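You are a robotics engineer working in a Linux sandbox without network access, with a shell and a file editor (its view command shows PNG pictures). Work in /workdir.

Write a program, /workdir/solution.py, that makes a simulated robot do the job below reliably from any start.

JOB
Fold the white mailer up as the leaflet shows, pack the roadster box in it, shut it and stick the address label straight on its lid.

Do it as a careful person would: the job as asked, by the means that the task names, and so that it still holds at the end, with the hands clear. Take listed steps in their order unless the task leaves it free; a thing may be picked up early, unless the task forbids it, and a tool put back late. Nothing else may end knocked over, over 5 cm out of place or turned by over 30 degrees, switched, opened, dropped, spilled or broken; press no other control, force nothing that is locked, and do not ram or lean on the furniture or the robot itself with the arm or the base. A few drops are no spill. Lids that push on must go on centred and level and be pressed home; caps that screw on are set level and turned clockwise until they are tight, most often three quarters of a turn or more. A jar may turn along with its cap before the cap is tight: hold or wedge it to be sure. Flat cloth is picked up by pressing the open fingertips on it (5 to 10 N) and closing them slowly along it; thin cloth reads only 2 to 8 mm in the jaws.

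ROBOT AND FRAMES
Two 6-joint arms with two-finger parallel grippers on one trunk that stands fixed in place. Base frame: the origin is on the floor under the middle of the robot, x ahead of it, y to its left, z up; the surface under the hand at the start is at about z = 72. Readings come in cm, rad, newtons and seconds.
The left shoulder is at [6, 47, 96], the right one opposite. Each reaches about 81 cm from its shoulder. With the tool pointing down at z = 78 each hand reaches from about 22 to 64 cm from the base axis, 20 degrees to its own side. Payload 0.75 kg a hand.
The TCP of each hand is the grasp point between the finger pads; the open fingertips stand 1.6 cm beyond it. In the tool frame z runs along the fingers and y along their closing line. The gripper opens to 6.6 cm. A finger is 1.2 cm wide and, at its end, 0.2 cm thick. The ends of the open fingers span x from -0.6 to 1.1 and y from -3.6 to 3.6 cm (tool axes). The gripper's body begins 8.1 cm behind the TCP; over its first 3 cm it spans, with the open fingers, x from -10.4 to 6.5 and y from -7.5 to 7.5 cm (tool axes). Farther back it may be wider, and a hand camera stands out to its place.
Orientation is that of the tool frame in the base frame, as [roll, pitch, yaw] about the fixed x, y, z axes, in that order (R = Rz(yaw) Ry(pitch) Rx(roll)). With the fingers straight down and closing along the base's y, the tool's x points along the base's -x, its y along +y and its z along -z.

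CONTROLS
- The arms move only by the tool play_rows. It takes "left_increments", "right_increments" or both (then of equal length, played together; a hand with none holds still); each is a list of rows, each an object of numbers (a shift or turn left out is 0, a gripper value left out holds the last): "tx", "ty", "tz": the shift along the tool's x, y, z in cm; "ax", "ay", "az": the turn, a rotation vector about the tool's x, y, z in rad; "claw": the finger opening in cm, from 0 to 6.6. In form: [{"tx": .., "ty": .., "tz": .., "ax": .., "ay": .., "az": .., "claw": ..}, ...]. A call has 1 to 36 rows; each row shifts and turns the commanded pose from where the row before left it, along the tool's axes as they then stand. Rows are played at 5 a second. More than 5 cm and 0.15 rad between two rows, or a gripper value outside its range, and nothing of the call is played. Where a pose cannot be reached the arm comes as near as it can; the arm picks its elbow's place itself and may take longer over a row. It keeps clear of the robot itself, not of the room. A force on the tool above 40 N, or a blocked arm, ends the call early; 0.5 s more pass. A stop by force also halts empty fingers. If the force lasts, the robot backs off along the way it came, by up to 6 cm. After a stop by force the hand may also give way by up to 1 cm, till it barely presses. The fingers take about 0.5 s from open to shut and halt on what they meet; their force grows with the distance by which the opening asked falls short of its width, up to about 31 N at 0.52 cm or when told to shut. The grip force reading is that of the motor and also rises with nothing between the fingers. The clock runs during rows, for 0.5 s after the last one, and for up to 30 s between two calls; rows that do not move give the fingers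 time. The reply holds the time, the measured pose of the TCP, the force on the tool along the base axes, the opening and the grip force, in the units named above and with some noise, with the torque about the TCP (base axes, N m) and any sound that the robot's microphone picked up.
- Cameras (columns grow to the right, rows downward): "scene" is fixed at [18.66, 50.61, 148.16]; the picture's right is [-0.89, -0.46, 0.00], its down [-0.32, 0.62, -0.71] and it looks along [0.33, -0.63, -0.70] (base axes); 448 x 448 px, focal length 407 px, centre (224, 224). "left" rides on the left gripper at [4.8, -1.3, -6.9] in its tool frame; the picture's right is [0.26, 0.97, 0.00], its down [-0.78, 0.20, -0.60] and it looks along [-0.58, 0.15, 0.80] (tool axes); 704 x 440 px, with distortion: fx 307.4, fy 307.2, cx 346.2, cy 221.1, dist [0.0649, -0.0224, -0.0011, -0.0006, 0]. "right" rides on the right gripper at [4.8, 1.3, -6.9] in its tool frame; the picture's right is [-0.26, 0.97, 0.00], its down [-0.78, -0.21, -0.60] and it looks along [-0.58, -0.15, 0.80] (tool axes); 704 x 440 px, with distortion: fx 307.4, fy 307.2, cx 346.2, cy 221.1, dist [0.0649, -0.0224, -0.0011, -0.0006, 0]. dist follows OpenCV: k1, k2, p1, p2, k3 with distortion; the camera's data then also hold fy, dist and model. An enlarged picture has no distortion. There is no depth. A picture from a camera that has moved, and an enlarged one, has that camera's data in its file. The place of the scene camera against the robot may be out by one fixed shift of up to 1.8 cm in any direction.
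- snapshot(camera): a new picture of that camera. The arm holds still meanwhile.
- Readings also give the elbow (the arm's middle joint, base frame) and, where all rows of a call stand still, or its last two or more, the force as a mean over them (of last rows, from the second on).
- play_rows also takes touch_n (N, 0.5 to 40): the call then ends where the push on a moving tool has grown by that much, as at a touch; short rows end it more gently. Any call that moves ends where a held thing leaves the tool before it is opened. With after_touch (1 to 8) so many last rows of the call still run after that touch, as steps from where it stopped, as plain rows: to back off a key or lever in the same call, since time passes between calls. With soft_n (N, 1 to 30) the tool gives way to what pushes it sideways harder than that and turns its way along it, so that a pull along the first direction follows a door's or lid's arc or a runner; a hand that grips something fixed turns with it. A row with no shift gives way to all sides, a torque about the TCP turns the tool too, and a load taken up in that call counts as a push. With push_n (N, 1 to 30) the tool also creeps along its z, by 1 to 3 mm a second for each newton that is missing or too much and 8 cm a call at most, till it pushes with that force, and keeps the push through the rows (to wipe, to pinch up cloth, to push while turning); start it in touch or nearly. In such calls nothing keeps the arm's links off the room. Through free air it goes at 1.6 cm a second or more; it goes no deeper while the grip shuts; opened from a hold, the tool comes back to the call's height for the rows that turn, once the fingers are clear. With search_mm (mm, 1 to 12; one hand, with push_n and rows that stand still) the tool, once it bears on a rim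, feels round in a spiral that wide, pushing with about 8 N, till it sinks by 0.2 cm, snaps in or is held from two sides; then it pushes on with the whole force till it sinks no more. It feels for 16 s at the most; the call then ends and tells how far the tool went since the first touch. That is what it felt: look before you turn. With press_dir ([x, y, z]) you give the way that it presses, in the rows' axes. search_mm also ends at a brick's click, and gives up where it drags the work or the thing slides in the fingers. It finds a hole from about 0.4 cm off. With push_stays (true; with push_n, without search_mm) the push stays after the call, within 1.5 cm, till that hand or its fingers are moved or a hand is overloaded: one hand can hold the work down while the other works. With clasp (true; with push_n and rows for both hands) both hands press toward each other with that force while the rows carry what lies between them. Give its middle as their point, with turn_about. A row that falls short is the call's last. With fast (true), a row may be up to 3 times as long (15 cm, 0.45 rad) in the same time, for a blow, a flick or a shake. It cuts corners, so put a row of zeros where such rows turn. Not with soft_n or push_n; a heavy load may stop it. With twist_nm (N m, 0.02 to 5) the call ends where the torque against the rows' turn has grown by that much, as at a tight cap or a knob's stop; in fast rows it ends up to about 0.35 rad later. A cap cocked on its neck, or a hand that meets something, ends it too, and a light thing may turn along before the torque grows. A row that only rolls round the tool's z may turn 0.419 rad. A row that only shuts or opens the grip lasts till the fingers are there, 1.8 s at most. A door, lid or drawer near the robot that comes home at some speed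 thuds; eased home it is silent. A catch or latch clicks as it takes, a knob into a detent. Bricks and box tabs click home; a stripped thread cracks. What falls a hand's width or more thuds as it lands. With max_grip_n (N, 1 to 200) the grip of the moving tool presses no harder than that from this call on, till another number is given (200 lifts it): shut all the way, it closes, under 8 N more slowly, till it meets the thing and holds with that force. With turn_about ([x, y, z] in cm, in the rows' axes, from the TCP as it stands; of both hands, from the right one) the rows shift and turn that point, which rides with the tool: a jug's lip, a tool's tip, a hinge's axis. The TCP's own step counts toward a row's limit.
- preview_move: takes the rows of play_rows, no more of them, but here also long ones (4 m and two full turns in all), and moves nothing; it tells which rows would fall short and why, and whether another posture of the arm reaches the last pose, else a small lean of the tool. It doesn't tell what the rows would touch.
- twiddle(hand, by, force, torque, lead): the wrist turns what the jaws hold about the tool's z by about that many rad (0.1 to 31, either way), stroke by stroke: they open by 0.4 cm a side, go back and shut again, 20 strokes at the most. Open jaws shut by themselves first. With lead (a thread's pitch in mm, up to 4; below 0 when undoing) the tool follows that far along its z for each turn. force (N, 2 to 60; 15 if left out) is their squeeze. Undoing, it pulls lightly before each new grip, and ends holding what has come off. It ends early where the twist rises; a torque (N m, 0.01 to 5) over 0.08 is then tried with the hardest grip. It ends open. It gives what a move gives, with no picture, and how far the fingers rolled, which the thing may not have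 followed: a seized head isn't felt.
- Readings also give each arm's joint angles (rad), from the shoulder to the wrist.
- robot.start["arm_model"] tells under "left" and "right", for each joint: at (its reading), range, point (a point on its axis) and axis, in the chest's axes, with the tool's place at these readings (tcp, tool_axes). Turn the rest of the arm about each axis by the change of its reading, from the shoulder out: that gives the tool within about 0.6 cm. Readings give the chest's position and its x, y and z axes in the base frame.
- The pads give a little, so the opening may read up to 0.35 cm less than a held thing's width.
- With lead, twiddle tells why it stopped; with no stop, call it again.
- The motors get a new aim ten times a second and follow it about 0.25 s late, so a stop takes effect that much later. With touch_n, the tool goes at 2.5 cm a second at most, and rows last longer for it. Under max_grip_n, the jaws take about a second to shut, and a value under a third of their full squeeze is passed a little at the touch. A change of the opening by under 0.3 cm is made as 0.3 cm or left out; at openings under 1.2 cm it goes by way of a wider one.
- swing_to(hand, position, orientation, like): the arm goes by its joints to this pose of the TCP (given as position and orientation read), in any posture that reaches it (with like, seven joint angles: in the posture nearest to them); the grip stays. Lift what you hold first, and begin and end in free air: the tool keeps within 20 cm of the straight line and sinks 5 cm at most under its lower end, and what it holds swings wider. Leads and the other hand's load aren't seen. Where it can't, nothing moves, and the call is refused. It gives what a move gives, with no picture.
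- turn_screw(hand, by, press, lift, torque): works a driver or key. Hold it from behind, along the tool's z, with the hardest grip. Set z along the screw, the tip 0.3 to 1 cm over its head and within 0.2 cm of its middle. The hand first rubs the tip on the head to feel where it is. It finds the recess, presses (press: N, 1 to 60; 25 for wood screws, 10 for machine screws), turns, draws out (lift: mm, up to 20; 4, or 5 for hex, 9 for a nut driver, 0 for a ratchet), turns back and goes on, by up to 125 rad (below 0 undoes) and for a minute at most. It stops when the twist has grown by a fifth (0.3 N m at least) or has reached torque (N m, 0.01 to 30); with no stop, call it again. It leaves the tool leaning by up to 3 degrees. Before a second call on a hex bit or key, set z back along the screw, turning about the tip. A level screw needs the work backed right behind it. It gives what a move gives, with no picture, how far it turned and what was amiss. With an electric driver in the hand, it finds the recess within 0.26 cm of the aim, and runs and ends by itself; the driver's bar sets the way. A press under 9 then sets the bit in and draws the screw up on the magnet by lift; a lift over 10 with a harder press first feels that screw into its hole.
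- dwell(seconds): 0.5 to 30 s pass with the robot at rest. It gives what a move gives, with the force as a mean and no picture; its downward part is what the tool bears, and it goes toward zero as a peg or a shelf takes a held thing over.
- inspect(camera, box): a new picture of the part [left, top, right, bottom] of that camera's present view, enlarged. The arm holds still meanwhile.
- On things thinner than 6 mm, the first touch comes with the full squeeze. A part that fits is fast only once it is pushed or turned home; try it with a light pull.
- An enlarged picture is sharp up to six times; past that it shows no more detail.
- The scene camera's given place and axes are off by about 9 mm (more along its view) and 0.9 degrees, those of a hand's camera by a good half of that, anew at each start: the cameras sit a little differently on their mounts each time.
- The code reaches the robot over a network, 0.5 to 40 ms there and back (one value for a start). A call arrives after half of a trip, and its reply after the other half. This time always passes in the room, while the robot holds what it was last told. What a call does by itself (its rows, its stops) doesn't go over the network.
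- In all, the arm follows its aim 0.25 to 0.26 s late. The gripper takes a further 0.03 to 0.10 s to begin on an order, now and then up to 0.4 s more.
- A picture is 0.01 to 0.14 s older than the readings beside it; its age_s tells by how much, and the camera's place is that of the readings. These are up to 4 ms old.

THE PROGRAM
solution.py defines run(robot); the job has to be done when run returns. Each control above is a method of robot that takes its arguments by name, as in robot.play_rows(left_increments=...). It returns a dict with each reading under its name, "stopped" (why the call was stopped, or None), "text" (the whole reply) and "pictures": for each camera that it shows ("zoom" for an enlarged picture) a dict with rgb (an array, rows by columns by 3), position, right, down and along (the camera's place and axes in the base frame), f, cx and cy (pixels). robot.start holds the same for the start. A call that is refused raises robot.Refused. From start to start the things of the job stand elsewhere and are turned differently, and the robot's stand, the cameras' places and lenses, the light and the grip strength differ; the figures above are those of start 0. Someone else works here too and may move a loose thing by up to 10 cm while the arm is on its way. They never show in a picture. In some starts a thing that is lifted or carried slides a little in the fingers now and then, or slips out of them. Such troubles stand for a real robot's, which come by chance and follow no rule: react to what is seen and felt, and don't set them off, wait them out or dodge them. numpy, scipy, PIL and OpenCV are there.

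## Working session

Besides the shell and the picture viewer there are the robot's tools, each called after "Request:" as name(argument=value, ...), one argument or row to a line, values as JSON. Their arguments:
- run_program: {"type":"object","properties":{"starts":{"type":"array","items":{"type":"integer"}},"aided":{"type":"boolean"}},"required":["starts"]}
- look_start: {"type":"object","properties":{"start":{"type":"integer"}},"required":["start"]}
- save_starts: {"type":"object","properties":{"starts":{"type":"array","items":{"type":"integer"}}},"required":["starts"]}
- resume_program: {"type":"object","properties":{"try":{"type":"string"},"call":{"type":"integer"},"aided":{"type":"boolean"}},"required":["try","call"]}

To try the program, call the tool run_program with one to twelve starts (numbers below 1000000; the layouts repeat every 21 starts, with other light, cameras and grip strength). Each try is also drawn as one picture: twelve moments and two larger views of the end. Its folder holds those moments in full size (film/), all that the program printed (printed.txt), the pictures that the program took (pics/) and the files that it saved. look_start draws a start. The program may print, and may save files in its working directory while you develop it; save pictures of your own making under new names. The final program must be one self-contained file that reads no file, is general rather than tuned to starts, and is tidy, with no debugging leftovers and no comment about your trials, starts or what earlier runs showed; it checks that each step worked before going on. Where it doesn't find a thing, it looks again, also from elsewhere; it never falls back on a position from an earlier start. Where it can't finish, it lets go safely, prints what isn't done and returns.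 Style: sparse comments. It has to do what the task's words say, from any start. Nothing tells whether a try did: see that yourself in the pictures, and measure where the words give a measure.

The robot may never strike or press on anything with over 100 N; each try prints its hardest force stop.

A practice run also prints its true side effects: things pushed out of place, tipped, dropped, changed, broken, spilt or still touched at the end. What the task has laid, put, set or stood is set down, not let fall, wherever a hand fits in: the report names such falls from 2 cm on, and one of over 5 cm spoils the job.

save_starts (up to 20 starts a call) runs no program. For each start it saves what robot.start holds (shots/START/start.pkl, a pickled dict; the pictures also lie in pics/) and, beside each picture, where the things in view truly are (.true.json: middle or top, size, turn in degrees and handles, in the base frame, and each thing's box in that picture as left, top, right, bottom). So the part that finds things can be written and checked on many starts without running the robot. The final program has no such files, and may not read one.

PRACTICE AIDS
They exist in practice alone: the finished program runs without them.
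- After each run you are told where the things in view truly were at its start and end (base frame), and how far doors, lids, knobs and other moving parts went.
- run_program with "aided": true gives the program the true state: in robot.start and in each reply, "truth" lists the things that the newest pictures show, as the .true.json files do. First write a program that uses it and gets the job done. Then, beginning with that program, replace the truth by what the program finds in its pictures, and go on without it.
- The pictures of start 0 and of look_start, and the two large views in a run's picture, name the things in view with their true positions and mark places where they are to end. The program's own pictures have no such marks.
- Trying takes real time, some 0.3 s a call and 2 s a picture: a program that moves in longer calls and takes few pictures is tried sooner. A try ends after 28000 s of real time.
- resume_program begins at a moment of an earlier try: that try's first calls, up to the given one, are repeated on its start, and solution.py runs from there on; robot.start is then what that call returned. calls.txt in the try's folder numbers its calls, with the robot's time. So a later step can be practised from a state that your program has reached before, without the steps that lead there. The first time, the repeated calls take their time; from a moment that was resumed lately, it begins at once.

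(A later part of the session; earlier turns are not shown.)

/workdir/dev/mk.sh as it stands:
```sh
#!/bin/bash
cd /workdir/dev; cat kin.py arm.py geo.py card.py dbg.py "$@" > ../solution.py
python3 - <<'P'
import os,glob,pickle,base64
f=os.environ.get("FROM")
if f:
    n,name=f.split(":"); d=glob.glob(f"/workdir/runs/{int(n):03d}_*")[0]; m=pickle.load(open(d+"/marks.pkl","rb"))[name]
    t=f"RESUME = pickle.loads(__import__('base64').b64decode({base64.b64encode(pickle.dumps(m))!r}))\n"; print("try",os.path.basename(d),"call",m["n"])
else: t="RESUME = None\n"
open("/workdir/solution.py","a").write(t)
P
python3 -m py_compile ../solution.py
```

```bash
cd /workdir/src; ls; wc -c *.py; cat mk.sh; cat e_job.py
```

```text
a_kin.py
b_rig.py
c_card.py
d_see.py
dall.sh
dry.py
dry1.py
e_job.py
ed.py
lg.sh
mk.sh
off.py
sm.sh
t1.py
t_box.py
t_lab.py
t_post.py
t_scan.py
vb.py
vb1.py
vb2.py
x1.py
x2.py
x3.py
x4.py
x5.py
z_dev.py
  9215 a_kin.py
 10673 b_rig.py
  3755 c_card.py
 21411 d_see.py
  6070 dry.py
  2249 dry1.py
 35018 e_job.py
   430 ed.py
  2613 off.py
  1001 t1.py
   763 t_box.py
  1276 t_lab.py
  1499 t_post.py
   255 t_scan.py
   493 vb.py
  1082 vb1.py
   785 vb2.py
   482 x1.py
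   782 x2.py
    48 x3.py
  1293 x4.py
   255 x5.py
 10234 z_dev.py
111682 total
#!/bin/bash
# usage: [FROM=run:key] [UNTIL=key] [SHOTS=1] [RETRY=1] mk.sh [extra files]
cd /workdir/src; cat [a-f]_*.py z_dev.py "$@" > ../solution.py
python3 - <<'P'
import os,glob,pickle,base64
f=os.environ.get("FROM"); e=os.environ.get
if f:
    n,name=f.split(":"); n,_,k=n.partition("_"); d=glob.glob(f"/workdir/runs/{int(n):03d}_start{k or '*'}")[0]; m=pickle.load(open(d+"/marks.pkl","rb"))[name]
    t=f"RESUME = pickle.loads(__import__('base64').b64decode({base64.b64encode(pickle.dumps(m))!r}))\n"; print("try",os.path.basename(d),"call",m["n"])
else: t="RESUME = None\n"
open("/workdir/solution.py","a").write(t+f"UNTIL = {e('UNTIL')!r}; SHOTS = {int(e('SHOTS',1))}; RETRY = {int(e("RETRY",1))}; CHEAT = {int(e('CHEAT',0))}; TRACE = {e('TRACE','')!r}; DO = {e('DO','')!r}\n")
P
python3 -m py_compile ../solution.py

"#The job"
BENCH = dict(x=35, y=-1.5, yaw=-90)
TRAY = dict(x=36.6, y=0, yaw=-90)
DESK = dict(x=40.5, y=-1, yaw=-90)
SHELF = dict(x=57, y=20, yaw=90)
RAISED, TOP, ASIDE = 21, 4.85, 2.1
WALL_GRIP = np.array([8.49, 0, 2.2]), tool(slant(35, -90), -V)
SWEPT, SPRUNG, LOCKED = (46, 32, 2), (50, 53, 65), (89.5, 85, 94)
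STROKES = ((6, 11), (7, 11), (7, 8), (7, 14), (6, 11), (7, 8), (7, 14), (7, 11))
LEVEL = ("x", "y", "yaw")
def low(R):
    """How far the lowest corner of a fingertip lies under its middle."""
    return .6 * abs(R[2, 0])
def between(path): return [(p0 + (p1 - p0) * k, R0 @ rot(rotvec(R0.T @ R1) * k)) for (p0, R0, *_), (p1, R1, *_) in zip(path, path[1:]) for k in np.linspace(0, 1, 8)]
def apart(a, b): return np.hypot(a["x"] - b["x"], a["y"] - b["y"]) + abs(wrap(a["yaw"] - b["yaw"], 180)) / 10
def holding(box, grip, height=0): return np.array([box["x"], box["y"], TABLE + 1.7 + height]), rz(box["yaw"]) @ grip
def taken_along(pose, then, now):
    """Where a thing is after the hand that holds it has moved."""
    turn = np.degrees(rotvec(now[1] @ then[1].T)[2]); x, y, _ = now[0] + rz(turn) @ ([pose["x"], pose["y"], 0] - then[0])
    return dict(x=x, y=y, yaw=pose["yaw"] + turn)
def side_wall(outer, top, inner, hand="right"): return {hand + " outer": outer, hand + " top": top, hand + " inner": inner}
def curled(outer, rest):
    top = min(.7 * rest, 60 + rest / 6)
    return side_wall(outer, top, rest - top)
class Hands:
    """What is known of the mailer, and the looks and holds that the steps share."""
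    def __init__(s, robot):
        s.rig = Rig(robot); s.arm = s.rig.arm; s.state = FLAT | BENCH; s.layouts = []
        s.box = dict(x=50, y=19); s.clicked = set(); s.label_grip = None; s.tries = 0
    def frame(s, hand, pose=()): return Frame(s.state | dict(pose), hand)
    def move(s, hand, path, speed=5, **options): s.rig.move({hand: path}, speed, **options)
    def both(s, hand, pairs, speed=5, **options): s.rig.move(dict(zip((hand, OTHER[hand]), zip(*pairs))), speed, **options)
    def fits(s, hand, target, sights, unsure, others):
        views = []
        for more in (sights, [(40, 25), (-50, 30)]):
            views += [s.rig.watch(hand, s.frame(hand)(np.array(target))[0], s.state["yaw"] + 90 + SIDE[hand] * (toward - 90), by, 27) for toward, by in more]
            for reach in (2.4, 12): yield fit_mailer(s.state, views, unsure, others, reach)
    def look(s, hand, target, sights, unsure, others=()):
        """Measures the mailer anew; where it isn't as expected, searches wider and looks from elsewhere too."""
        state, share = None, .18
        for fit in s.fits(hand, target, sights, unsure, others):
            if fit[1] > share: state, share = fit
            if share > .25: break
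        if not state: raise Trouble("the mailer is not seen as it should be")
        s.state = state; s.rig.height = RAISED * (MAILER.edges(state)[0][:, 2].max() > TABLE + 7)
    def withdraw(s):
        """Lets go of whatever the hands hold, and takes them clear."""
        s.rig.height = RAISED
        hands = s.arm if s.label_grip is None else {"left": s.arm["left"]}
        for hand, arm in hands.items():
            with suppress(Trouble): s.rig.sync(hand); s.rig.jaws(hand, np.clip(arm.width + 1.5, 4, OPEN), 2, max_grip_n=200)
        for hand, arm in hands.items():
            for back, up in ((10, 2), (7, 2), (3, 4), (0, 6)):
                with suppress(Trouble):
                    s.rig.sync(hand)
                    if arm.goal[0][2] < TABLE + RAISED: s.rig.leave(hand, back, up)
                    break
            with suppress(Trouble): s.rig.home(hand)
    def pinch(s, hand, at, force=200):
        """Shuts the fingers gently on card."""
        s.arm[hand].claw = 0; at = (*at[:2], 0)
        s.move(hand, [at], 2, wait=3, max_grip_n=9); s.move(hand, [at], wait=2, max_grip_n=force)
        if not .08 < s.arm[hand].width < 1.3: raise Trouble("the fingers missed the card")
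    def reach_down(s, hand, u, v, R, opening, top=CARD):
        m = s.frame(hand); p = np.array([u, v, top + low(R)]); s.rig.goto(hand, [m(p + 7 * UP, R, opening), m(p + UP, R)])
        return p
    def hold_base(s, hand, v, by, opening):
        R = lean(by, 0); m = s.frame(hand); p = s.reach_down(hand, 0, v, R, opening)
        s.move(hand, [m(p, R), m(p, R, None, -10 * UP)], 4)
    def lift_off(s, hand):
        p, R = s.arm[hand].pose(); s.move(hand, [(p + 3 * UP, R), (p + 11 * UP, R)], 15)
    def drag(s, u, top, leans, *poses):
        """Slides the mailer with a fingertip of each hand pressed on it."""
        p = np.array([u, 0, top]); route = [s.state]; paths = {}
        for pose in poses:
            last = route[-1]; count = int(max(abs(pose.get("yaw", last["yaw"]) - last["yaw"]) / 10, apart(last, last | pose) / 5)) + 1
            route += [last | {k: last[k] + (pose[k] - last[k]) * (n + 1) / count for k in pose} for n in range(count)]
        for hand, arm in s.arm.items():
            options = [[(s.frame(hand, pose)(p)[0], tool(slant(by, -toward * SIDE[hand]), -U)) for pose in route] for by, toward in grid(leans, (110, 70, 30))]
            way = min(options, key=lambda way: arm.posture(way)[0] + 8 * way[0][1][2, 2]); at, R = way[0]
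            s.rig.goto(hand, [(at + 7 * UP, R, 0), (at + UP, R)], then=way); s.move(hand, [(at, R, None, -6 * UP)]); s.rig.bear(hand, 7)
        for hand, arm in s.arm.items():
            p[2] = arm.pose()[0][2] - TABLE; places = [s.frame(hand, pose)(p)[0] for pose in route]
            paths[hand] = [(b, None, None, 3.5 * (b - a) / max(.5, norm(b - a)) - 8 * UP) for a, b in zip(places, places[1:])] + [(places[-1],), (places[-1] + 9 * UP,)]
        s.rig.move(paths, 7); s.state = route[-1]
class Survey(Hands):
    """Finds the blank, calibrates the arms on it and clears a place to work."""
    def sight(s, hand, toward, by, far, roll):
        """Looks at the flat blank, which tells where the camera truly is."""
        view = s.rig.watch(hand, s.frame(hand)(4 * V)[0], -SIDE[hand] * toward, by, far, roll); place = view.eye, view.axes
        sighting = sight_blank(view, s.state) if len(s.layouts) > 1 else None
        if not sighting:
            view.eye, view.axes = place; rough = find_blank(view); sighting = rough and sight_blank(view, rough)
        if sighting:
            R = place[1] @ sighting[3].T; x, y, _ = place[0] - R @ sighting[2]
            s.state.update(x=x, y=y, yaw=np.degrees(np.arctan2(R[1, 0], R[0, 0]))); s.layouts[-1][1].append(sighting)
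        return bool(sighting)
    def gauge(s, sights, enough):
        """Calibrates both arms on the blank where it now lies."""
        s.layouts.append((s.state, [])); s.rig.height = 0
        for hand in SIDE:
            count = 0
            for where in sights:
                if count < enough: count += s.sight(hand, *where)
            s.rig.home(hand)
            if count < 2: raise Trouble("the blank is not seen")
        calibrate(list(s.arm.values()), s.layouts); s.state = dict(s.state)
    def survey(s):
        s.rig.home(*SIDE); s.gauge([(110, 15, 36, None), (165, 22, 32, 1.5), (60, 25, 32, -1.5), (90, 30, 40, None), (130, 30, 30, 0)], 3)
        return True
    def see_box(s, near):
        """Looks for the box round a place, then wider, and measures it from above."""
        for x, y, far in ((near["x"], near["y"], 32), (45, 25, 40), (45, 5, 40), (35, 35, 35), (42, -10, 40)):
            box = find_box(s.rig.watch("left", np.array([x, y, TABLE]), 120, 12, far))
            if box: return box
        raise Trouble("the roadster box is not seen")
    def grip_for(s, box, route):
        """The best way to hold the box, as tool axes in its own, for carrying it through these poses; None if there is none."""
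        options = []
        for turn, pitch in grid([0, 180], [0, -15, 15, -30, 30]):
            grip = rz(turn) @ ry(pitch) @ DOWN; path = [holding(box, grip, 9), holding(box, grip)] + [holding(pose, grip, z) for pose, z in route]
            options.append((s.arm["left"].posture(path)[0] + abs(pitch) / 20, grip, path))
        cost, grip, path = min(options, key=lambda option: option[0])
        return (grip, path) if cost < 10 else None
    def draw_box(s, box):
        """Slides the box toward the left shoulder with a fingertip."""
        p = np.array([box["x"], box["y"], TABLE + 3.4]); way = unit([-3, 6, 0]); R = lean(55, 115); p += low(R) * UP
        s.rig.goto("left", [(p + 8 * UP, R, 0), (p + UP, R)]); force = 2 * way - 6 * UP
        s.move("left", [(p,), (p, None, None, force), (p + 7 * way, None, None, force), (p + 7 * way,), (p + 7 * way + 6 * UP,)])
    def take_box(s, goal, route):
        """Picks the box up after a last look from just above it; gives the grip and the goal, turned the short way."""
        for _ in range(5):
            box = s.box; goal = goal | dict(yaw=box["yaw"] + wrap(goal["yaw"] - box["yaw"], 180)); plan = s.grip_for(box, [(goal, z) for z in route])
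            if plan:
                grip, path = plan; s.rig.goto("left", [(*path[0], OPEN)], then=path); s.box = find_box(s.rig.picture("left"))
                if s.box and apart(s.box, box) < 2: break
            else: s.draw_box(box); s.box = None
            s.box = s.box or s.see_box(box)
        else: raise Trouble("the roadster box cannot be taken where it lies")
        box = s.box = s.box | dict(yaw=box["yaw"] + wrap(s.box["yaw"] - box["yaw"], 180))
        s.move("left", [holding(box, grip, 4), holding(box, grip)], 8, free=True); s.move("left", [(*holding(box, grip), 0)], 3, wait=3, max_grip_n=200)
        if not 3.8 < s.arm["left"].width < 4.7: raise Trouble("the roadster box is not held")
        return grip, goal
    def carry(s, path, speed):
        """Carries the box; if the way is blocked, sets it down where it is."""
        try: s.move("left", path, speed, carry=True)
        except Trouble:
            s.rig.sync("left"); s.box = s.box | dict(zip("xy", s.arm["left"].goal[0]))
            if s.arm["left"].width > 3: s.rig.touch("left", -UP, s.arm["left"].goal[0][2] - TABLE - 1.2)
            raise
    def clear_box(s):
        s.box = s.see_box(s.box)
        if s.box["y"] > SHELF["y"] + 10 or apart(s.box, SHELF) < 3 + s.tries: s.rig.home("left"); return True
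        grip, goal = s.take_box(SHELF, [1.2, 0])
        s.carry([holding(s.box, grip, 1.2), holding(goal, grip, 1.2), holding(goal, grip, .1), (*holding(goal, grip), None, -3 * UP)], 8)
        s.box = goal; s.rig.let_go("left", 7, 2, OPEN)
    def on_bench(s, slack=0): return apart(s.state, BENCH) < 1.8 + slack and abs(s.state["yaw"] - BENCH["yaw"]) < 4 + 2 * slack and s.state["x"] > BENCH["x"] - .8 - slack
    def to_bench(s):
        """The blank turns less than the fingertips do, so they go farther round."""
        halfway = dict(x=np.clip(s.state["x"], 31, BENCH["x"]), y=(s.state["y"] + BENCH["y"]) / 2)
        s.drag(11.2, CARD, (0, 10, 20, 30), halfway, BENCH | dict(yaw=BENCH["yaw"] + .3 * wrap(BENCH["yaw"] - s.state["yaw"], 360)))
        s.state.update(BENCH); s.rig.home(*SIDE)
    def lay_out(s):
        try: s.to_bench()
        except Trouble: s.withdraw()
        s.gauge([(90, 20, 24, 0), (150, 35, 24, 2), (30, 35, 24, -2), (100, 50, 24, 1), (60, 50, 24, -1), (180, 15, 26, -2.5), (130, 55, 26, -1)], 7)
        return s.on_bench(.2 * s.tries)
class Walls(Survey):
    """Raises the front and back walls. The left hand works and the right one holds."""
    def pry_ear(s, end):
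        """Presses a fingertip against the ear's cut edge and lifts the ear by friction."""
        m = s.frame("left"); arm = s.arm["left"]; R = tool(slant(8, 0), -V); p = tip_at([13.67, 6.9 * end, .9], R, 5.5, U)
        s.rig.goto("left", [m(p + 4 * UP, R, 5.5), m(p, R)])
        if not s.rig.touch("left", -UP, 2): raise Trouble("the table was not felt")
        p = m.local(arm.goal[0]); s.rig.bear("right", 25)
        s.move("left", [m(p, None, None, -4 * UP)]); s.rig.jaws("left", 4.3, 2); s.move("left", [m(p, None, None, -6 * U - 5 * UP)], 3)
        s.move("left", [m(p + 4.67 * (slant(90 - a, 0) - U), None, None, -6 * U) for a in (13, 26, 40, 50)])
        p = m.local(arm.goal[0]); arm.claw = OPEN
        s.move("left", [m(p + 1.5 * U + UP), m(p + 3.5 * U + 3 * UP)], max_grip_n=200)
    def lever_wall(s, end, angles, seconds):
        """Slides a finger under the raised ear, takes the ear lightly and turns the wall by it."""
        if not angles[0][0]: s.pry_ear(end)
        m = s.frame("left"); R = tool([1, end * angles[0][1], 1], -V)
        def under(u, v, z, opening=OPEN): return m(tip_at([u, end * v, z], R, opening, -UP), R, opening)
        def at(a, behind, force=0):
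            along = slant(90 - a, 90 * end); back = np.array([1, end * behind, 1]); ear = unit(back - along * (back @ along))
            push = force * (8 * slant(a, -90 * end) - np.interp(a, [70, 110], [0, 9]) * UP); hinge = [8.5, end * np.interp(a, [45, 120], [5.26, 4.8]), .14]
            return m(hinge + (3 - .3 * end) * along + 1.2 * ear, tool(back, -end * along), 0, push), (*held, None, m.R @ (-push * V - 22 * UP))
        held = s.arm["right"].goal; first = at(*angles[0])[0]; over = [at(a, behind, 1) for a, behind in angles[1:]]; top, behind = angles[-1]
        if angles[0][0]: s.rig.goto("left", [(first[0] - 7 * first[1][:, 2], first[1], 4), first[:2]], 8, then=[own for own, _ in over])
        else:
            s.rig.goto("left", [under(16, 7.4, 4), under(14.3, 7.4, .7)], 8, then=[own for own, _ in over])
            s.move("left", [under(12.6, 7.4, .5), under(11, 7.8, .7), under(9.8, 8, .9, 4), (*first[:2], 1.2)], 4)
< truncated lines 260-338 >
...1.9 * by)); folds = side_wall(outer, top, inner); axes = placed(folds)["right inner"][0]
            tip = against(folds, "right inner", 14.31 + r, v, Q, 0, -U, 1.2); opening = min(6.2, behind - tip[0])
            return m(tip_at(tip, Q, opening, -U), Q, opening, (outer > 80) * (behind > 9) * axes @ [7, 0, 10] / (r + .7))
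        def prop(u, z, opening):
            Q = tool([.38, -.12, 1], slant(90, 60))
            return m(tip_at([u, v, z], Q, opening, U), Q, opening)
        if s.state[hand + " inner"] < 30: over = [at(20, 18, 4, 3, 18), at(42, 30, 4, 1.5, 18), at(60, 38, 8, 1.4, 18), at(84, 48, 10, 1.4, 14), at(90, 62, 12, 1.5, 8), at(91, 85, 14, 1.7, 3), at(91, 105, 18, 2, 0, 11), at(91, 100, 36, 2.5, 0, 9.4), at(91, 96, 54, 3, 0, 9)]
        else: over = [prop(13, 7, OPEN), prop(12.8, 3.8, OPEN), prop(11.3, 2.9, OPEN), prop(9, 2.7, OPEN), prop(9, 2.9, 4.2), at(91, 82, 52, 2.4, 0, 9.2), at(91, 90, 62, 3, 0, 9)]
        s.rig.goto(hand, over[:1], then=over); s.rig.heard = ""
        for waypoint in over[1:]: s.move(hand, [waypoint])
        s.lock(hand)
    def lock(s, hand):
        """Squeezes the rolled wall flat, then eases off while rubbing its inner face down, till its tabs drop into the slots."""
        m = s.frame(hand); arm = s.arm[hand]; held = s.arm[OTHER[hand]].pose(); R = tool([0, -.12, 1], V); v = -.6
        def at(opening, u, z, out=0, down=0): return m([u + opening / 2, v, z], R, opening, out * U - down * UP), (*held, None, m.R @ (-out * U - 15 * UP))
        s.both(hand, [at(2.8, 6.2, 1.4), at(1.8, 7.2, 1.4)], 2); s.both(hand, [at(1.3, 7.7, 1.5)], 2, wait=2)
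        face = m.local(arm.pose()[0])[0] + arm.width / 2 - .95; s.both(hand, [at(2.4, face - .7, 1.5)], 3)
        for seconds, force in STROKES:
            if "click" in s.rig.heard: break
            s.both(hand, [at(2.4, face - .7, 3)], 3); s.both(hand, [at(2.4, face, 2.8, force)], 2)
            s.both(hand, [at(2.4, face - .7, 1, 0, 4)], 1.9 / seconds)
        s.both(hand, [at(3.5, 6.7, 1.2), at(3.5, 6.7, 8)], 8, wait=1)
        if "click" not in s.rig.heard: raise Trouble(f"the {hand} wall did not click home")
        s.state.update(side_wall(*LOCKED, hand) | dict.fromkeys([hand + " front ear", hand + " back ear"], 89.5), front=89); s.clicked.add(hand)
    def see_side(s, hand, *more):
        """Looks at one side, and tells whether it is locked."""
        s.look(hand, (7, 0, 2), [(-25, 35), (15, 15)], [*more, *side_wall(0, 0, 0, hand)], [side_wall(*folds, hand) for folds in (ZERO, SWEPT, SPRUNG, LOCKED)])
        return hand in s.clicked and s.state[hand + " outer"] > 80
    def side(s, hand):
        ears = {wall: f"{hand} {wall} ear" for wall in ("back", "front")}
        for k in range(4):
            s.see_side(hand, "front", "lid", *ears.values())
            loose = [wall for wall, ear in ears.items() if s.state[ear] < 75 - 3 * k]
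            if not loose or s.state[hand + " outer"] > 25: break
            if k == 3: raise Trouble(f"the {hand} ears do not stay in")
            for wall in loose: s.fold_ear(hand, wall, 6)
        if s.state[hand + " outer"] < 35: s.sweep(hand)
        if hand == "left": s.square_front(hand)
        s.roll(hand)
    def left_side(s):
        if s.see_side("left", "back", "lid"): return True
        s.rig.home("left"); s.hold_back("right", dict(x=35.5, y=4, yaw=-93)); s.side("left"); s.rig.let_go("right", 9); s.rig.home("right")
    def right_side(s):
        s.rig.home("left"); done = s.see_side("right", "lid"); s.rig.home("right")
        if done: return True
        s.hold_side("left", dict(x=35.5, y=6, yaw=-86)); s.side("right"); s.rig.home("right")
        s.move("left", [s.arm["left"].pose()]); s.slide_tray("left", TRAY); s.rig.let_go("left", 7)
class Lid(Sides):
    """Packs the box and shuts the lid."""
    def strayed(s):
        """Brings the open tray back if it has left its place, and tells whether it had."""
        if apart(s.state, TRAY) < 2.5 + s.tries or s.state["lid"] > 25: return False
        s.hold_side("left", TRAY); s.rig.let_go("left", 7)
        return True
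    def packed(s):
        u, v, _ = s.frame("left").local(np.array([s.box["x"], s.box["y"], 0]))
        return abs(u) < 2 and -1.4 < v < 2.8 and abs(wrap(s.box["yaw"] - s.state["yaw"], 180)) < 12
    def pack(s):
        s.look("left", (0, 3, 3), [(-40, 35), (0, 20)], ["lid", "flap"])
        if s.strayed(): return False
        s.box = s.see_box(s.box)
        if s.packed(): return True
        m = s.frame("left"); grip, goal = s.take_box(s.state, [7, 0]); R = holding(goal, grip)[1]
        def at(u, v, z): return m([u, v, 1.7 + z])[0], R
        beside = m.local(holding(s.box, grip)[0])[0] > 15 or s.box["x"] > s.state["x"] + 12
        first = [holding(s.box, grip, 1.2), at(20, 6, 1.2), at(16, -3.2, 1.2), at(16, -3.2, 6)] if beside else [holding(s.box, grip, 6)]
        s.carry(first + [at(0, -3.2, 6), at(0, -1.5, 6), at(0, -.7, 4.8)], 8); s.carry([at(0, -.7, .4), (*at(0, -.7, .3), None, -3 * UP)], 5)
        s.box = goal; s.rig.jaws("left", 5.1, 2); s.move("left", [at(0, -.9, 5.3), at(0, -3, 10)], 10)
    def on_flap(s, m, folds, by, opening=0, force=0):
        Q, t = placed(folds)["flap"]; R = tool(cos(by) * Q @ V + sin(by) * U, -U if by > 20 else U)
        return m(Q @ [4, 22.2, .14] + t, R, opening, -force * placed(folds)["lid"][0] @ V)
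    def hold_flap(s, hand, by, lid):
        """Takes the tuck flap, sets the lid upright and presses the mailer down through it."""
        m = s.frame(hand); upright = s.state | dict(lid=lid, flap=0); p = s.on_flap(m, s.state, by, 4)[0]
        then = [s.on_flap(m, upright | dict(lid=lid - .12 * a, flap=a), by) for a in ([0] if by > 20 else range(0, 101, 20))]; R = then[0][1]
        s.rig.goto(hand, [(p - 5 * R[:, 2], R, 4), (p, R)], 8, then=then); s.pinch(hand, (p, R))
        s.move(hand, [(p, R, 0, -12 * UP), s.on_flap(m, upright, by, 0, 14)], 4); s.state = upright
        s.look(OTHER[hand], (2, 5, 8), [(-10, 60), (-50, 45)], ["lid", "flap"])
        since = s.arm[hand].pose(); s.state.update(lid=10, flap=0); s.move(hand, [s.on_flap(s.frame(hand), s.state, by, 0, 18)], 4)
        s.state["y"] += s.arm[hand].pose()[0][1] - since[0][1]; s.state["lid"] = 8
    def fold_wing(s, hand):
        """Pushes the wing round with one finger and squeezes it against the lid with the other."""
        holder = s.arm[OTHER[hand]]; held, push, since = holder.goal, holder.push, holder.pose()
        def at(e, force=6, opening=5, r=3, out=0):
            R = lean(55, np.interp(e, [0, 90], [22, 8])); folds = s.state | {"right wing": e}; m = s.frame(hand, taken_along(s.state, since, holder.pose()))
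            own = m(against(folds, "right wing", 7.71 + r, 16.2, R, opening, -V) - out * R[:, 2], R, opening, force * placed(folds)["right wing"][0][:, 2])
            return own, (*held, None, push - own[3])
        steps = [(10, 3, 5, 2.7), (35, 6, 5, 2.7), (60,), (80,), (100,), (120, 6, 3.8), (135, 3, 2.7)]
        s.rig.goto(hand, [at(-18, 0, 5, 2.9, 5)[0], at(-18, 0, 5, 2.7)[0]], then=[at(*step)[0] for step in steps])
        for step in steps: s.both(hand, [at(*step)], 6)
        s.both(hand, [at(162, 0, 1.1)], 2, wait=5)
        s.both(hand, [at(125, 0, 4), at(100, 0), at(80, 0), at(76, 0, 5, 3, 6)], 8); s.state[hand + " wing"] = 90
    def see_lid(s, hand, *more, others=()): s.look(hand, (0, 6, 10), [(-10, 60), (-50, 45)], ["lid", "flap", *more], others)
    def left_wing(s):
        s.see_lid("left", "left wing")
        if s.state["left wing"] > 87 - 2 * s.tries: return True
        if s.strayed(): return False
        s.rig.home("left"); s.hold_flap("right", 30, 6); s.fold_wing("left"); s.rig.let_go("right", 6, 0, 3); s.rig.home("right"); s.state["lid"] = 2
    def right_wing(s):
        """Also bends the tuck flap, by which the lid is held."""
        s.see_lid("left", "right wing"); loose = s.state["right wing"] < 87 - 2 * s.tries
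        if not loose and s.state["flap"] > 35: return True
        if s.strayed(): return False
        s.hold_flap("left", 6, 0)
        if loose: s.fold_wing("right")
        s.rig.home("right")
        m = s.frame("left")
        def at(a): return s.on_flap(m, s.state | dict(lid=-.12 * a, flap=a), 6, 0, 10)
        s.move("left", [at(a) for a in (15, 30, 45, 60, 80, 100)], 7, wait=3); s.move("left", [at(80), at(60)], 9)
        s.rig.let_go("left", 4, 3, 3); s.state.update(lid=-6, flap=51)
    def shut(s):
        s.see_lid("left", others=[dict(lid=0, flap=50), dict(lid=50, flap=44), dict(lid=91.4, flap=88)])
        if s.state["lid"] > 86: return True
        if s.strayed(): return False
        s.rig.home("left")
        m = s.frame("right"); R = lean(55, 30); p = np.array([4.5, 5.65, 2.8]); arm = s.arm["left"]
        s.rig.goto("right", [m(p + [3, 4, 5], R, 0), m(p + 1.5 * V, R), m(p, R)], 8); stop = s.arm["right"].goal; m = s.frame("left")
        def axes(lid): return placed(s.state | dict(lid=lid))["lid"]
        def at(lid, flap, inward=0, down=0, wider=0, out=0):
            by = np.interp(lid, [20, 60], [10, 22]); R = tool(slant(by, -90), U); across = rx(by)[:, 1]; Q, t = axes(lid)
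            tip = spot(s.state | dict(lid=lid, flap=flap), "flap", .5, 23); opening = min(5, (t - tip) @ Q[:, 2] / (Q[:, 2] @ across)) + wider
            push = Q @ [0, -inward, down]; shove = max(0, push[1] + .3 * push[2]) * np.array([-.35, 1, 0])
            return m(tip + across * opening / 2 - out * R[:, 2], R, opening, push + shove * U), (*stop, None, m.R @ -shove)
        lid, flap = s.state["lid"], s.state["flap"]
        path = [at(lid, flap, 0, 0, 1.5)] + [at(max(min(lid + 6, 52), a), *more) for a, *more in ((-20, 75, 4, 0, 1.2), (12, 92, 8, 1, .6), (25, 108, 8.5, 3), (40, 120, 8.5, 4), (52, 126, 8.5, 4))]
        s.rig.goto("left", [at(lid, flap - 12, 0, 0, 1.5, 2)[0]], then=[own for own, _ in path + [at(77, 112)]])
        for x in path: s.both("left", [x])
        inward = np.clip(8 + 2 * (m.local(arm.pose()[0]) - m.local(arm.goal[0])) @ axes(52)[0][:, 1], 5, 11)
        s.both("left", [at(61, 126, inward, 3)]); s.both("left", [at(68, 124, inward, 3)]); s.both("left", [at(73, 118, inward - 1, 4)])
        p, R = arm.pose(); hinge = np.array([0, 5.26, 4.95]); rear = m.local(tip_at(p, R, arm.width, -m.R[:, 1])) - hinge; now = np.degrees(np.arctan2(-rear[1], rear[2]))
        def on(lid, by, opening, down):
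            R = tool(slant(by, -90), U)
            return m(tip_at(rx(lid - now) @ rear + hinge, R, opening, V), R, opening, down * axes(lid)[0][:, 2]), stop
        s.both("left", [on(now, 12, arm.claw + .6, 5), on(now + 1, 6, 5.5, 6)], 2)
        s.both("left", [on(84, 6, 5.5, 9), on(90, 6, 5.5, 14), on(90, 6, 5.5, 22)], 3, wait=3)
        s.rig.leave("left", 4, 3); s.rig.leave("right", 6, 4); s.rig.home("right"); s.state.update(lid=91, flap=88)
class Job(Lid):
    """Labels the mailer."""
    def see_label(s):
        for x, y, far in ((49, -38, 30), (42, -32, 34), (52, -46, 34), (40, -48, 34)):
            label = find_label(s.rig.watch("right", np.array([x, y, TABLE + 7.5]), 180, 15, far))
            if label: break
        else: raise Trouble("the label is not seen")
        views = [s.rig.watch("right", np.array([label[k] for k in "xyz"]), toward, 25, 21) for toward in (-150, 110)]
        label = refine(LABEL, label, dict(x=2, y=2, z=1, yaw=10), views, (15, 10, 6, 6), [papery(view) for view in views])
        return refine(LABEL, label, dict(x=.2, y=.2, z=.2, yaw=1), views, (2, 1.5))
    def see_shut(s):
        s.look("left", (0, 0, 4), [(-50, 40), (0, 15)], []); s.rig.home("left")
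    def to_desk(s):
        s.see_shut()
        if apart(s.state, DESK) < 2 + s.tries / 2: return True
        s.drag(6, TOP, (25, 35), DESK); s.rig.home("right")
    def peel(s):
        """Pinches the label's free end and lifts it off; the hand is swivelled about its closing line where the arm needs room."""
        label = s.see_label(); lid = s.frame("right"); options = []
        def at(R, *step): return Frame(label, "right")(np.array([0, -3, label["z"] - TABLE]) + step, R)[:2]
        for camera, swivel in ((-1, 0), (1, 0), (1, -50), (1, -60), (-1, -25)):
            R, Q = (tool(slant(by, -90), camera * U) @ ry(swivel) for by in (65, 45)); path = [(*at(R, *-4 * R[:, 2]), 2.5), at(R, 0, 0, 0)]
            then = between([at(R, 0, 0, 9), lid([ASIDE, -.3, TOP + 12], Q), lid([ASIDE, -2.6, TOP + 1.2], Q), lid([ASIDE, -5.5, TOP + 1.6], Q)])
            options.append((s.arm["right"].posture(path + then)[0] + abs(swivel) / 25, path, then, R, Q))
        _, path, then, R, Q = min(options, key=lambda option: option[0])
        s.rig.goto("right", path[:1], then=path + then); s.rig.picture("right")
        s.move("right", path[1:], 5, free=True); s.move("right", [(*path[1], 0)], 2, wait=3); s.label_grip = Q
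        s.move("right", [at(R, *step) for step in ([0, .1, 1], [0, .5, 2.5], [0, 1, 5], [0, 0, 9])], 4)
        s.rig.picture("right")
        return True
    def stick(s):
        """Lays the label down far end first, pins it with the other hand, lets go and presses it all over."""
        s.see_shut(); m, o = s.frame("right"), s.frame("left"); R = lean(47, 30); top = TOP + low(R)
        if s.label_grip is None: return True
        def at(v, z, opening=0): return m([ASIDE, v, TOP + z], s.label_grip, opening)
        def dab(u, v): return [o([-ASIDE - u, v, top + z], R, 0, -force * UP) for z, force in ((1.5, 0), (.2, 0), (0, 8))]
        s.rig.goto("left", [o([8 - ASIDE, 2.4, top + 7], R, 0)], then=dab(0, 2.4))
        s.move("right", [at(-.3, 12), at(-.3, 8)], 12); s.move("right", [at(-.3, 6)], 6)
        s.move("right", [at(-.3, 5.4), at(-1.2, 4.2), at(-2, 2.7), at(-2.6, 1.2)], 3); s.move("left", dab(0, 2.4))
        s.move("right", [at(-2.6, 1.4, 1.4)], 2, wait=2); s.move("right", [at(-4, 1.4, 1.4), at(-5.5, 1.6, 1.4)], 3); s.label_grip = None
        s.rig.leave("right", 3, 6); s.rig.home("right")
        for place in ((0, 0), (0, -3), (-2, -3), (2, -3), (2, 3.2), (-2, 3.2)): s.move("left", [(s.arm["left"].goal[0] + 1.5 * UP,), *dab(*place)], 6, wait=1)
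        s.rig.leave("left", 8, 4)
    def attempt(s, step):
        """Repeats a step, which looks first and then acts, till it finds its work done."""
        for s.tries in range(6):
            try:
                if step(s): return True
            except Trouble as trouble: print("Trying again:", trouble); s.withdraw()
        return False
STEPS = [("find the blank", Job.survey), ("clear a place", Job.clear_box), ("lay the blank out", Job.lay_out), ("raise the front wall", Job.front_wall), ("raise the back wall", Job.back_wall),
         ("lock the left side", Job.left_side), ("lock the right side", Job.right_side), ("pack the box", Job.pack), ("fold the left wing", Job.left_wing), ("fold the right wing", Job.right_wing),
         ("shut the lid", Job.shut), ("move the parcel within reach", Job.to_desk), ("peel the label off", Job.peel), ("stick the label on", Job.stick)]
```

```bash
cd /workdir/src; sed -n 255,345p e_job.py
```

```text
        m = s.frame(hand); R = lean(50, 0); held = s.arm[OTHER[hand]].pose()
        def at(outer, rest, r=3): return m(against(curled(outer, rest), "right inner", 14.31 + r, 0, R), R, 0)
        tipped = turned(*held, m(-8.83 * U)[0], m.R @ -V, 6.5 * SIDE[hand])
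        path = [at(18, 28, 3.2), at(30, 40, 3.2), at(50, 40), at(75, 36), at(88, 40), at(90, 60), at(90, 85)]
        s.rig.goto(hand, [m([20.4, 0, 5], R, 0)], then=path)
        s.both(hand, [(m([20.4, 0, 1.3]), tipped), (m([18, 0, 1.3]), tipped), (at(9, 14, 3.2), held), (at(9, 14, 3.2), (*held, None, -20 * UP))])
        s.move(hand, path, 6); s.move(hand, [at(80, 55), at(55, 45), at(35, 35)], 12); s.rig.leave(hand, 4)
        s.state.update(side_wall(*SWEPT, hand))
    def square_front(s, hand):
        """Pushes the front wall upright, or its ear would stand too high for the side wall to roll over."""
        m = s.frame(hand); R = tool(slant(5, -90), U)
        def at(a, force=0): return m(against({"front": a}, "front", 5, -9, R), R, 0, force * V)
        s.rig.goto(hand, [(at(68)[0] + 4 * UP, *at(68)[1:]), at(68)]); s.move(hand, [at(85), at(100, 3)], 3, wait=10); s.move(hand, [at(72)]); s.rig.leave(hand, 4)
        s.state["front"] = 88
    def roll(s, hand):
        """Rolls the side flap over the ears between the fingers, squeezes it together and presses its tabs home."""
        m = s.frame(hand); v = -.6
        def at(outer, top, inner, r, by=0, behind=25):
            Q = tool([sin(by), -.12, cos(by)], slant(90, 90 - 1.9 * by)); folds = side_wall(outer, top, inner); axes = placed(folds)["right inner"][0]
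            tip = against(folds, "right inner", 14.31 + r, v, Q, 0, -U, 1.2); opening = min(6.2, behind - tip[0])
            return m(tip_at(tip, Q, opening, -U), Q, opening, (outer > 80) * (behind > 9) * axes @ [7, 0, 10] / (r + .7))
        def prop(u, z, opening):
            Q = tool([.38, -.12, 1], slant(90, 60))
            return m(tip_at([u, v, z], Q, opening, U), Q, opening)
        if s.state[hand + " inner"] < 30: over = [at(20, 18, 4, 3, 18), at(42, 30, 4, 1.5, 18), at(60, 38, 8, 1.4, 18), at(84, 48, 10, 1.4, 14), at(90, 62, 12, 1.5, 8), at(91, 85, 14, 1.7, 3), at(91, 105, 18, 2, 0, 11), at(91, 100, 36, 2.5, 0, 9.4), at(91, 96, 54, 3, 0, 9)]
        else: over = [prop(13, 7, OPEN), prop(12.8, 3.8, OPEN), prop(11.3, 2.9, OPEN), prop(9, 2.7, OPEN), prop(9, 2.9, 4.2), at(91, 82, 52, 2.4, 0, 9.2), at(91, 90, 62, 3, 0, 9)]
        s.rig.goto(hand, over[:1], then=over); s.rig.heard = ""
        for waypoint in over[1:]: s.move(hand, [waypoint])
        s.lock(hand)
    def lock(s, hand):
        """Squeezes the rolled wall flat, then eases off while rubbing its inner face down, till its tabs drop into the slots."""
        m = s.frame(hand); arm = s.arm[hand]; held = s.arm[OTHER[hand]].pose(); R = tool([0, -.12, 1], V); v = -.6
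        def at(opening, u, z, out=0, down=0): return m([u + opening / 2, v, z], R, opening, out * U - down * UP), (*held, None, m.R @ (-out * U - 15 * UP))
        s.both(hand, [at(2.8, 6.2, 1.4), at(1.8, 7.2, 1.4)], 2); s.both(hand, [at(1.3, 7.7, 1.5)], 2, wait=2)
        face = m.local(arm.pose()[0])[0] + arm.width / 2 - .95; s.both(hand, [at(2.4, face - .7, 1.5)], 3)
        for seconds, force in STROKES:
            if "click" in s.rig.heard: break
            s.both(hand, [at(2.4, face - .7, 3)], 3); s.both(hand, [at(2.4, face, 2.8, force)], 2)
            s.both(hand, [at(2.4, face - .7, 1, 0, 4)], 1.9 / seconds)
        s.both(hand, [at(3.5, 6.7, 1.2), at(3.5, 6.7, 8)], 8, wait=1)
        if "click" not in s.rig.heard: raise Trouble(f"the {hand} wall did not click home")
        s.state.update(side_wall(*LOCKED, hand) | dict.fromkeys([hand + " front ear", hand + " back ear"], 89.5), front=89); s.clicked.add(hand)
    def see_side(s, hand, *more):
        """Looks at one side, and tells whether it is locked."""
        s.look(hand, (7, 0, 2), [(-25, 35), (15, 15)], [*more, *side_wall(0, 0, 0, hand)], [side_wall(*folds, hand) for folds in (ZERO, SWEPT, SPRUNG, LOCKED)])
        return hand in s.clicked and s.state[hand + " outer"] > 80
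    def side(s, hand):
        ears = {wall: f"{hand} {wall} ear" for wall in ("back", "front")}
        for k in range(4):
            s.see_side(hand, "front", "lid", *ears.values())
            loose = [wall for wall, ear in ears.items() if s.state[ear] < 75 - 3 * k]
            if not loose or s.state[hand + " outer"] > 25: break
            if k == 3: raise Trouble(f"the {hand} ears do not stay in")
            for wall in loose: s.fold_ear(hand, wall, 6)
        if s.state[hand + " outer"] < 35: s.sweep(hand)
        if hand == "left": s.square_front(hand)
        s.roll(hand)
    def left_side(s):
        if s.see_side("left", "back", "lid"): return True
        s.rig.home("left"); s.hold_back("right", dict(x=35.5, y=4, yaw=-93)); s.side("left"); s.rig.let_go("right", 9); s.rig.home("right")
    def right_side(s):
        s.rig.home("left"); done = s.see_side("right", "lid"); s.rig.home("right")
        if done: return True
        s.hold_side("left", dict(x=35.5, y=6, yaw=-86)); s.side("right"); s.rig.home("right")
        s.move("left", [s.arm["left"].pose()]); s.slide_tray("left", TRAY); s.rig.let_go("left", 7)
class Lid(Sides):
    """Packs the box and shuts the lid."""
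    def strayed(s):
        """Brings the open tray back if it has left its place, and tells whether it had."""
        if apart(s.state, TRAY) < 2.5 + s.tries or s.state["lid"] > 25: return False
        s.hold_side("left", TRAY); s.rig.let_go("left", 7)
        return True
    def packed(s):
        u, v, _ = s.frame("left").local(np.array([s.box["x"], s.box["y"], 0]))
        return abs(u) < 2 and -1.4 < v < 2.8 and abs(wrap(s.box["yaw"] - s.state["yaw"], 180)) < 12
    def pack(s):
        s.look("left", (0, 3, 3), [(-40, 35), (0, 20)], ["lid", "flap"])
        if s.strayed(): return False
        s.box = s.see_box(s.box)
        if s.packed(): return True
        m = s.frame("left"); grip, goal = s.take_box(s.state, [7, 0]); R = holding(goal, grip)[1]
        def at(u, v, z): return m([u, v, 1.7 + z])[0], R
        beside = m.local(holding(s.box, grip)[0])[0] > 15 or s.box["x"] > s.state["x"] + 12
        first = [holding(s.box, grip, 1.2), at(20, 6, 1.2), at(16, -3.2, 1.2), at(16, -3.2, 6)] if beside else [holding(s.box, grip, 6)]
        s.carry(first + [at(0, -3.2, 6), at(0, -1.5, 6), at(0, -.7, 4.8)], 8); s.carry([at(0, -.7, .4), (*at(0, -.7, .3), None, -3 * UP)], 5)
        s.box = goal; s.rig.jaws("left", 5.1, 2); s.move("left", [at(0, -.9, 5.3), at(0, -3, 10)], 10)
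    def on_flap(s, m, folds, by, opening=0, force=0):
        Q, t = placed(folds)["flap"]; R = tool(cos(by) * Q @ V + sin(by) * U, -U if by > 20 else U)
        return m(Q @ [4, 22.2, .14] + t, R, opening, -force * placed(folds)["lid"][0] @ V)
    def hold_flap(s, hand, by, lid):
        """Takes the tuck flap, sets the lid upright and presses the mailer down through it."""
```

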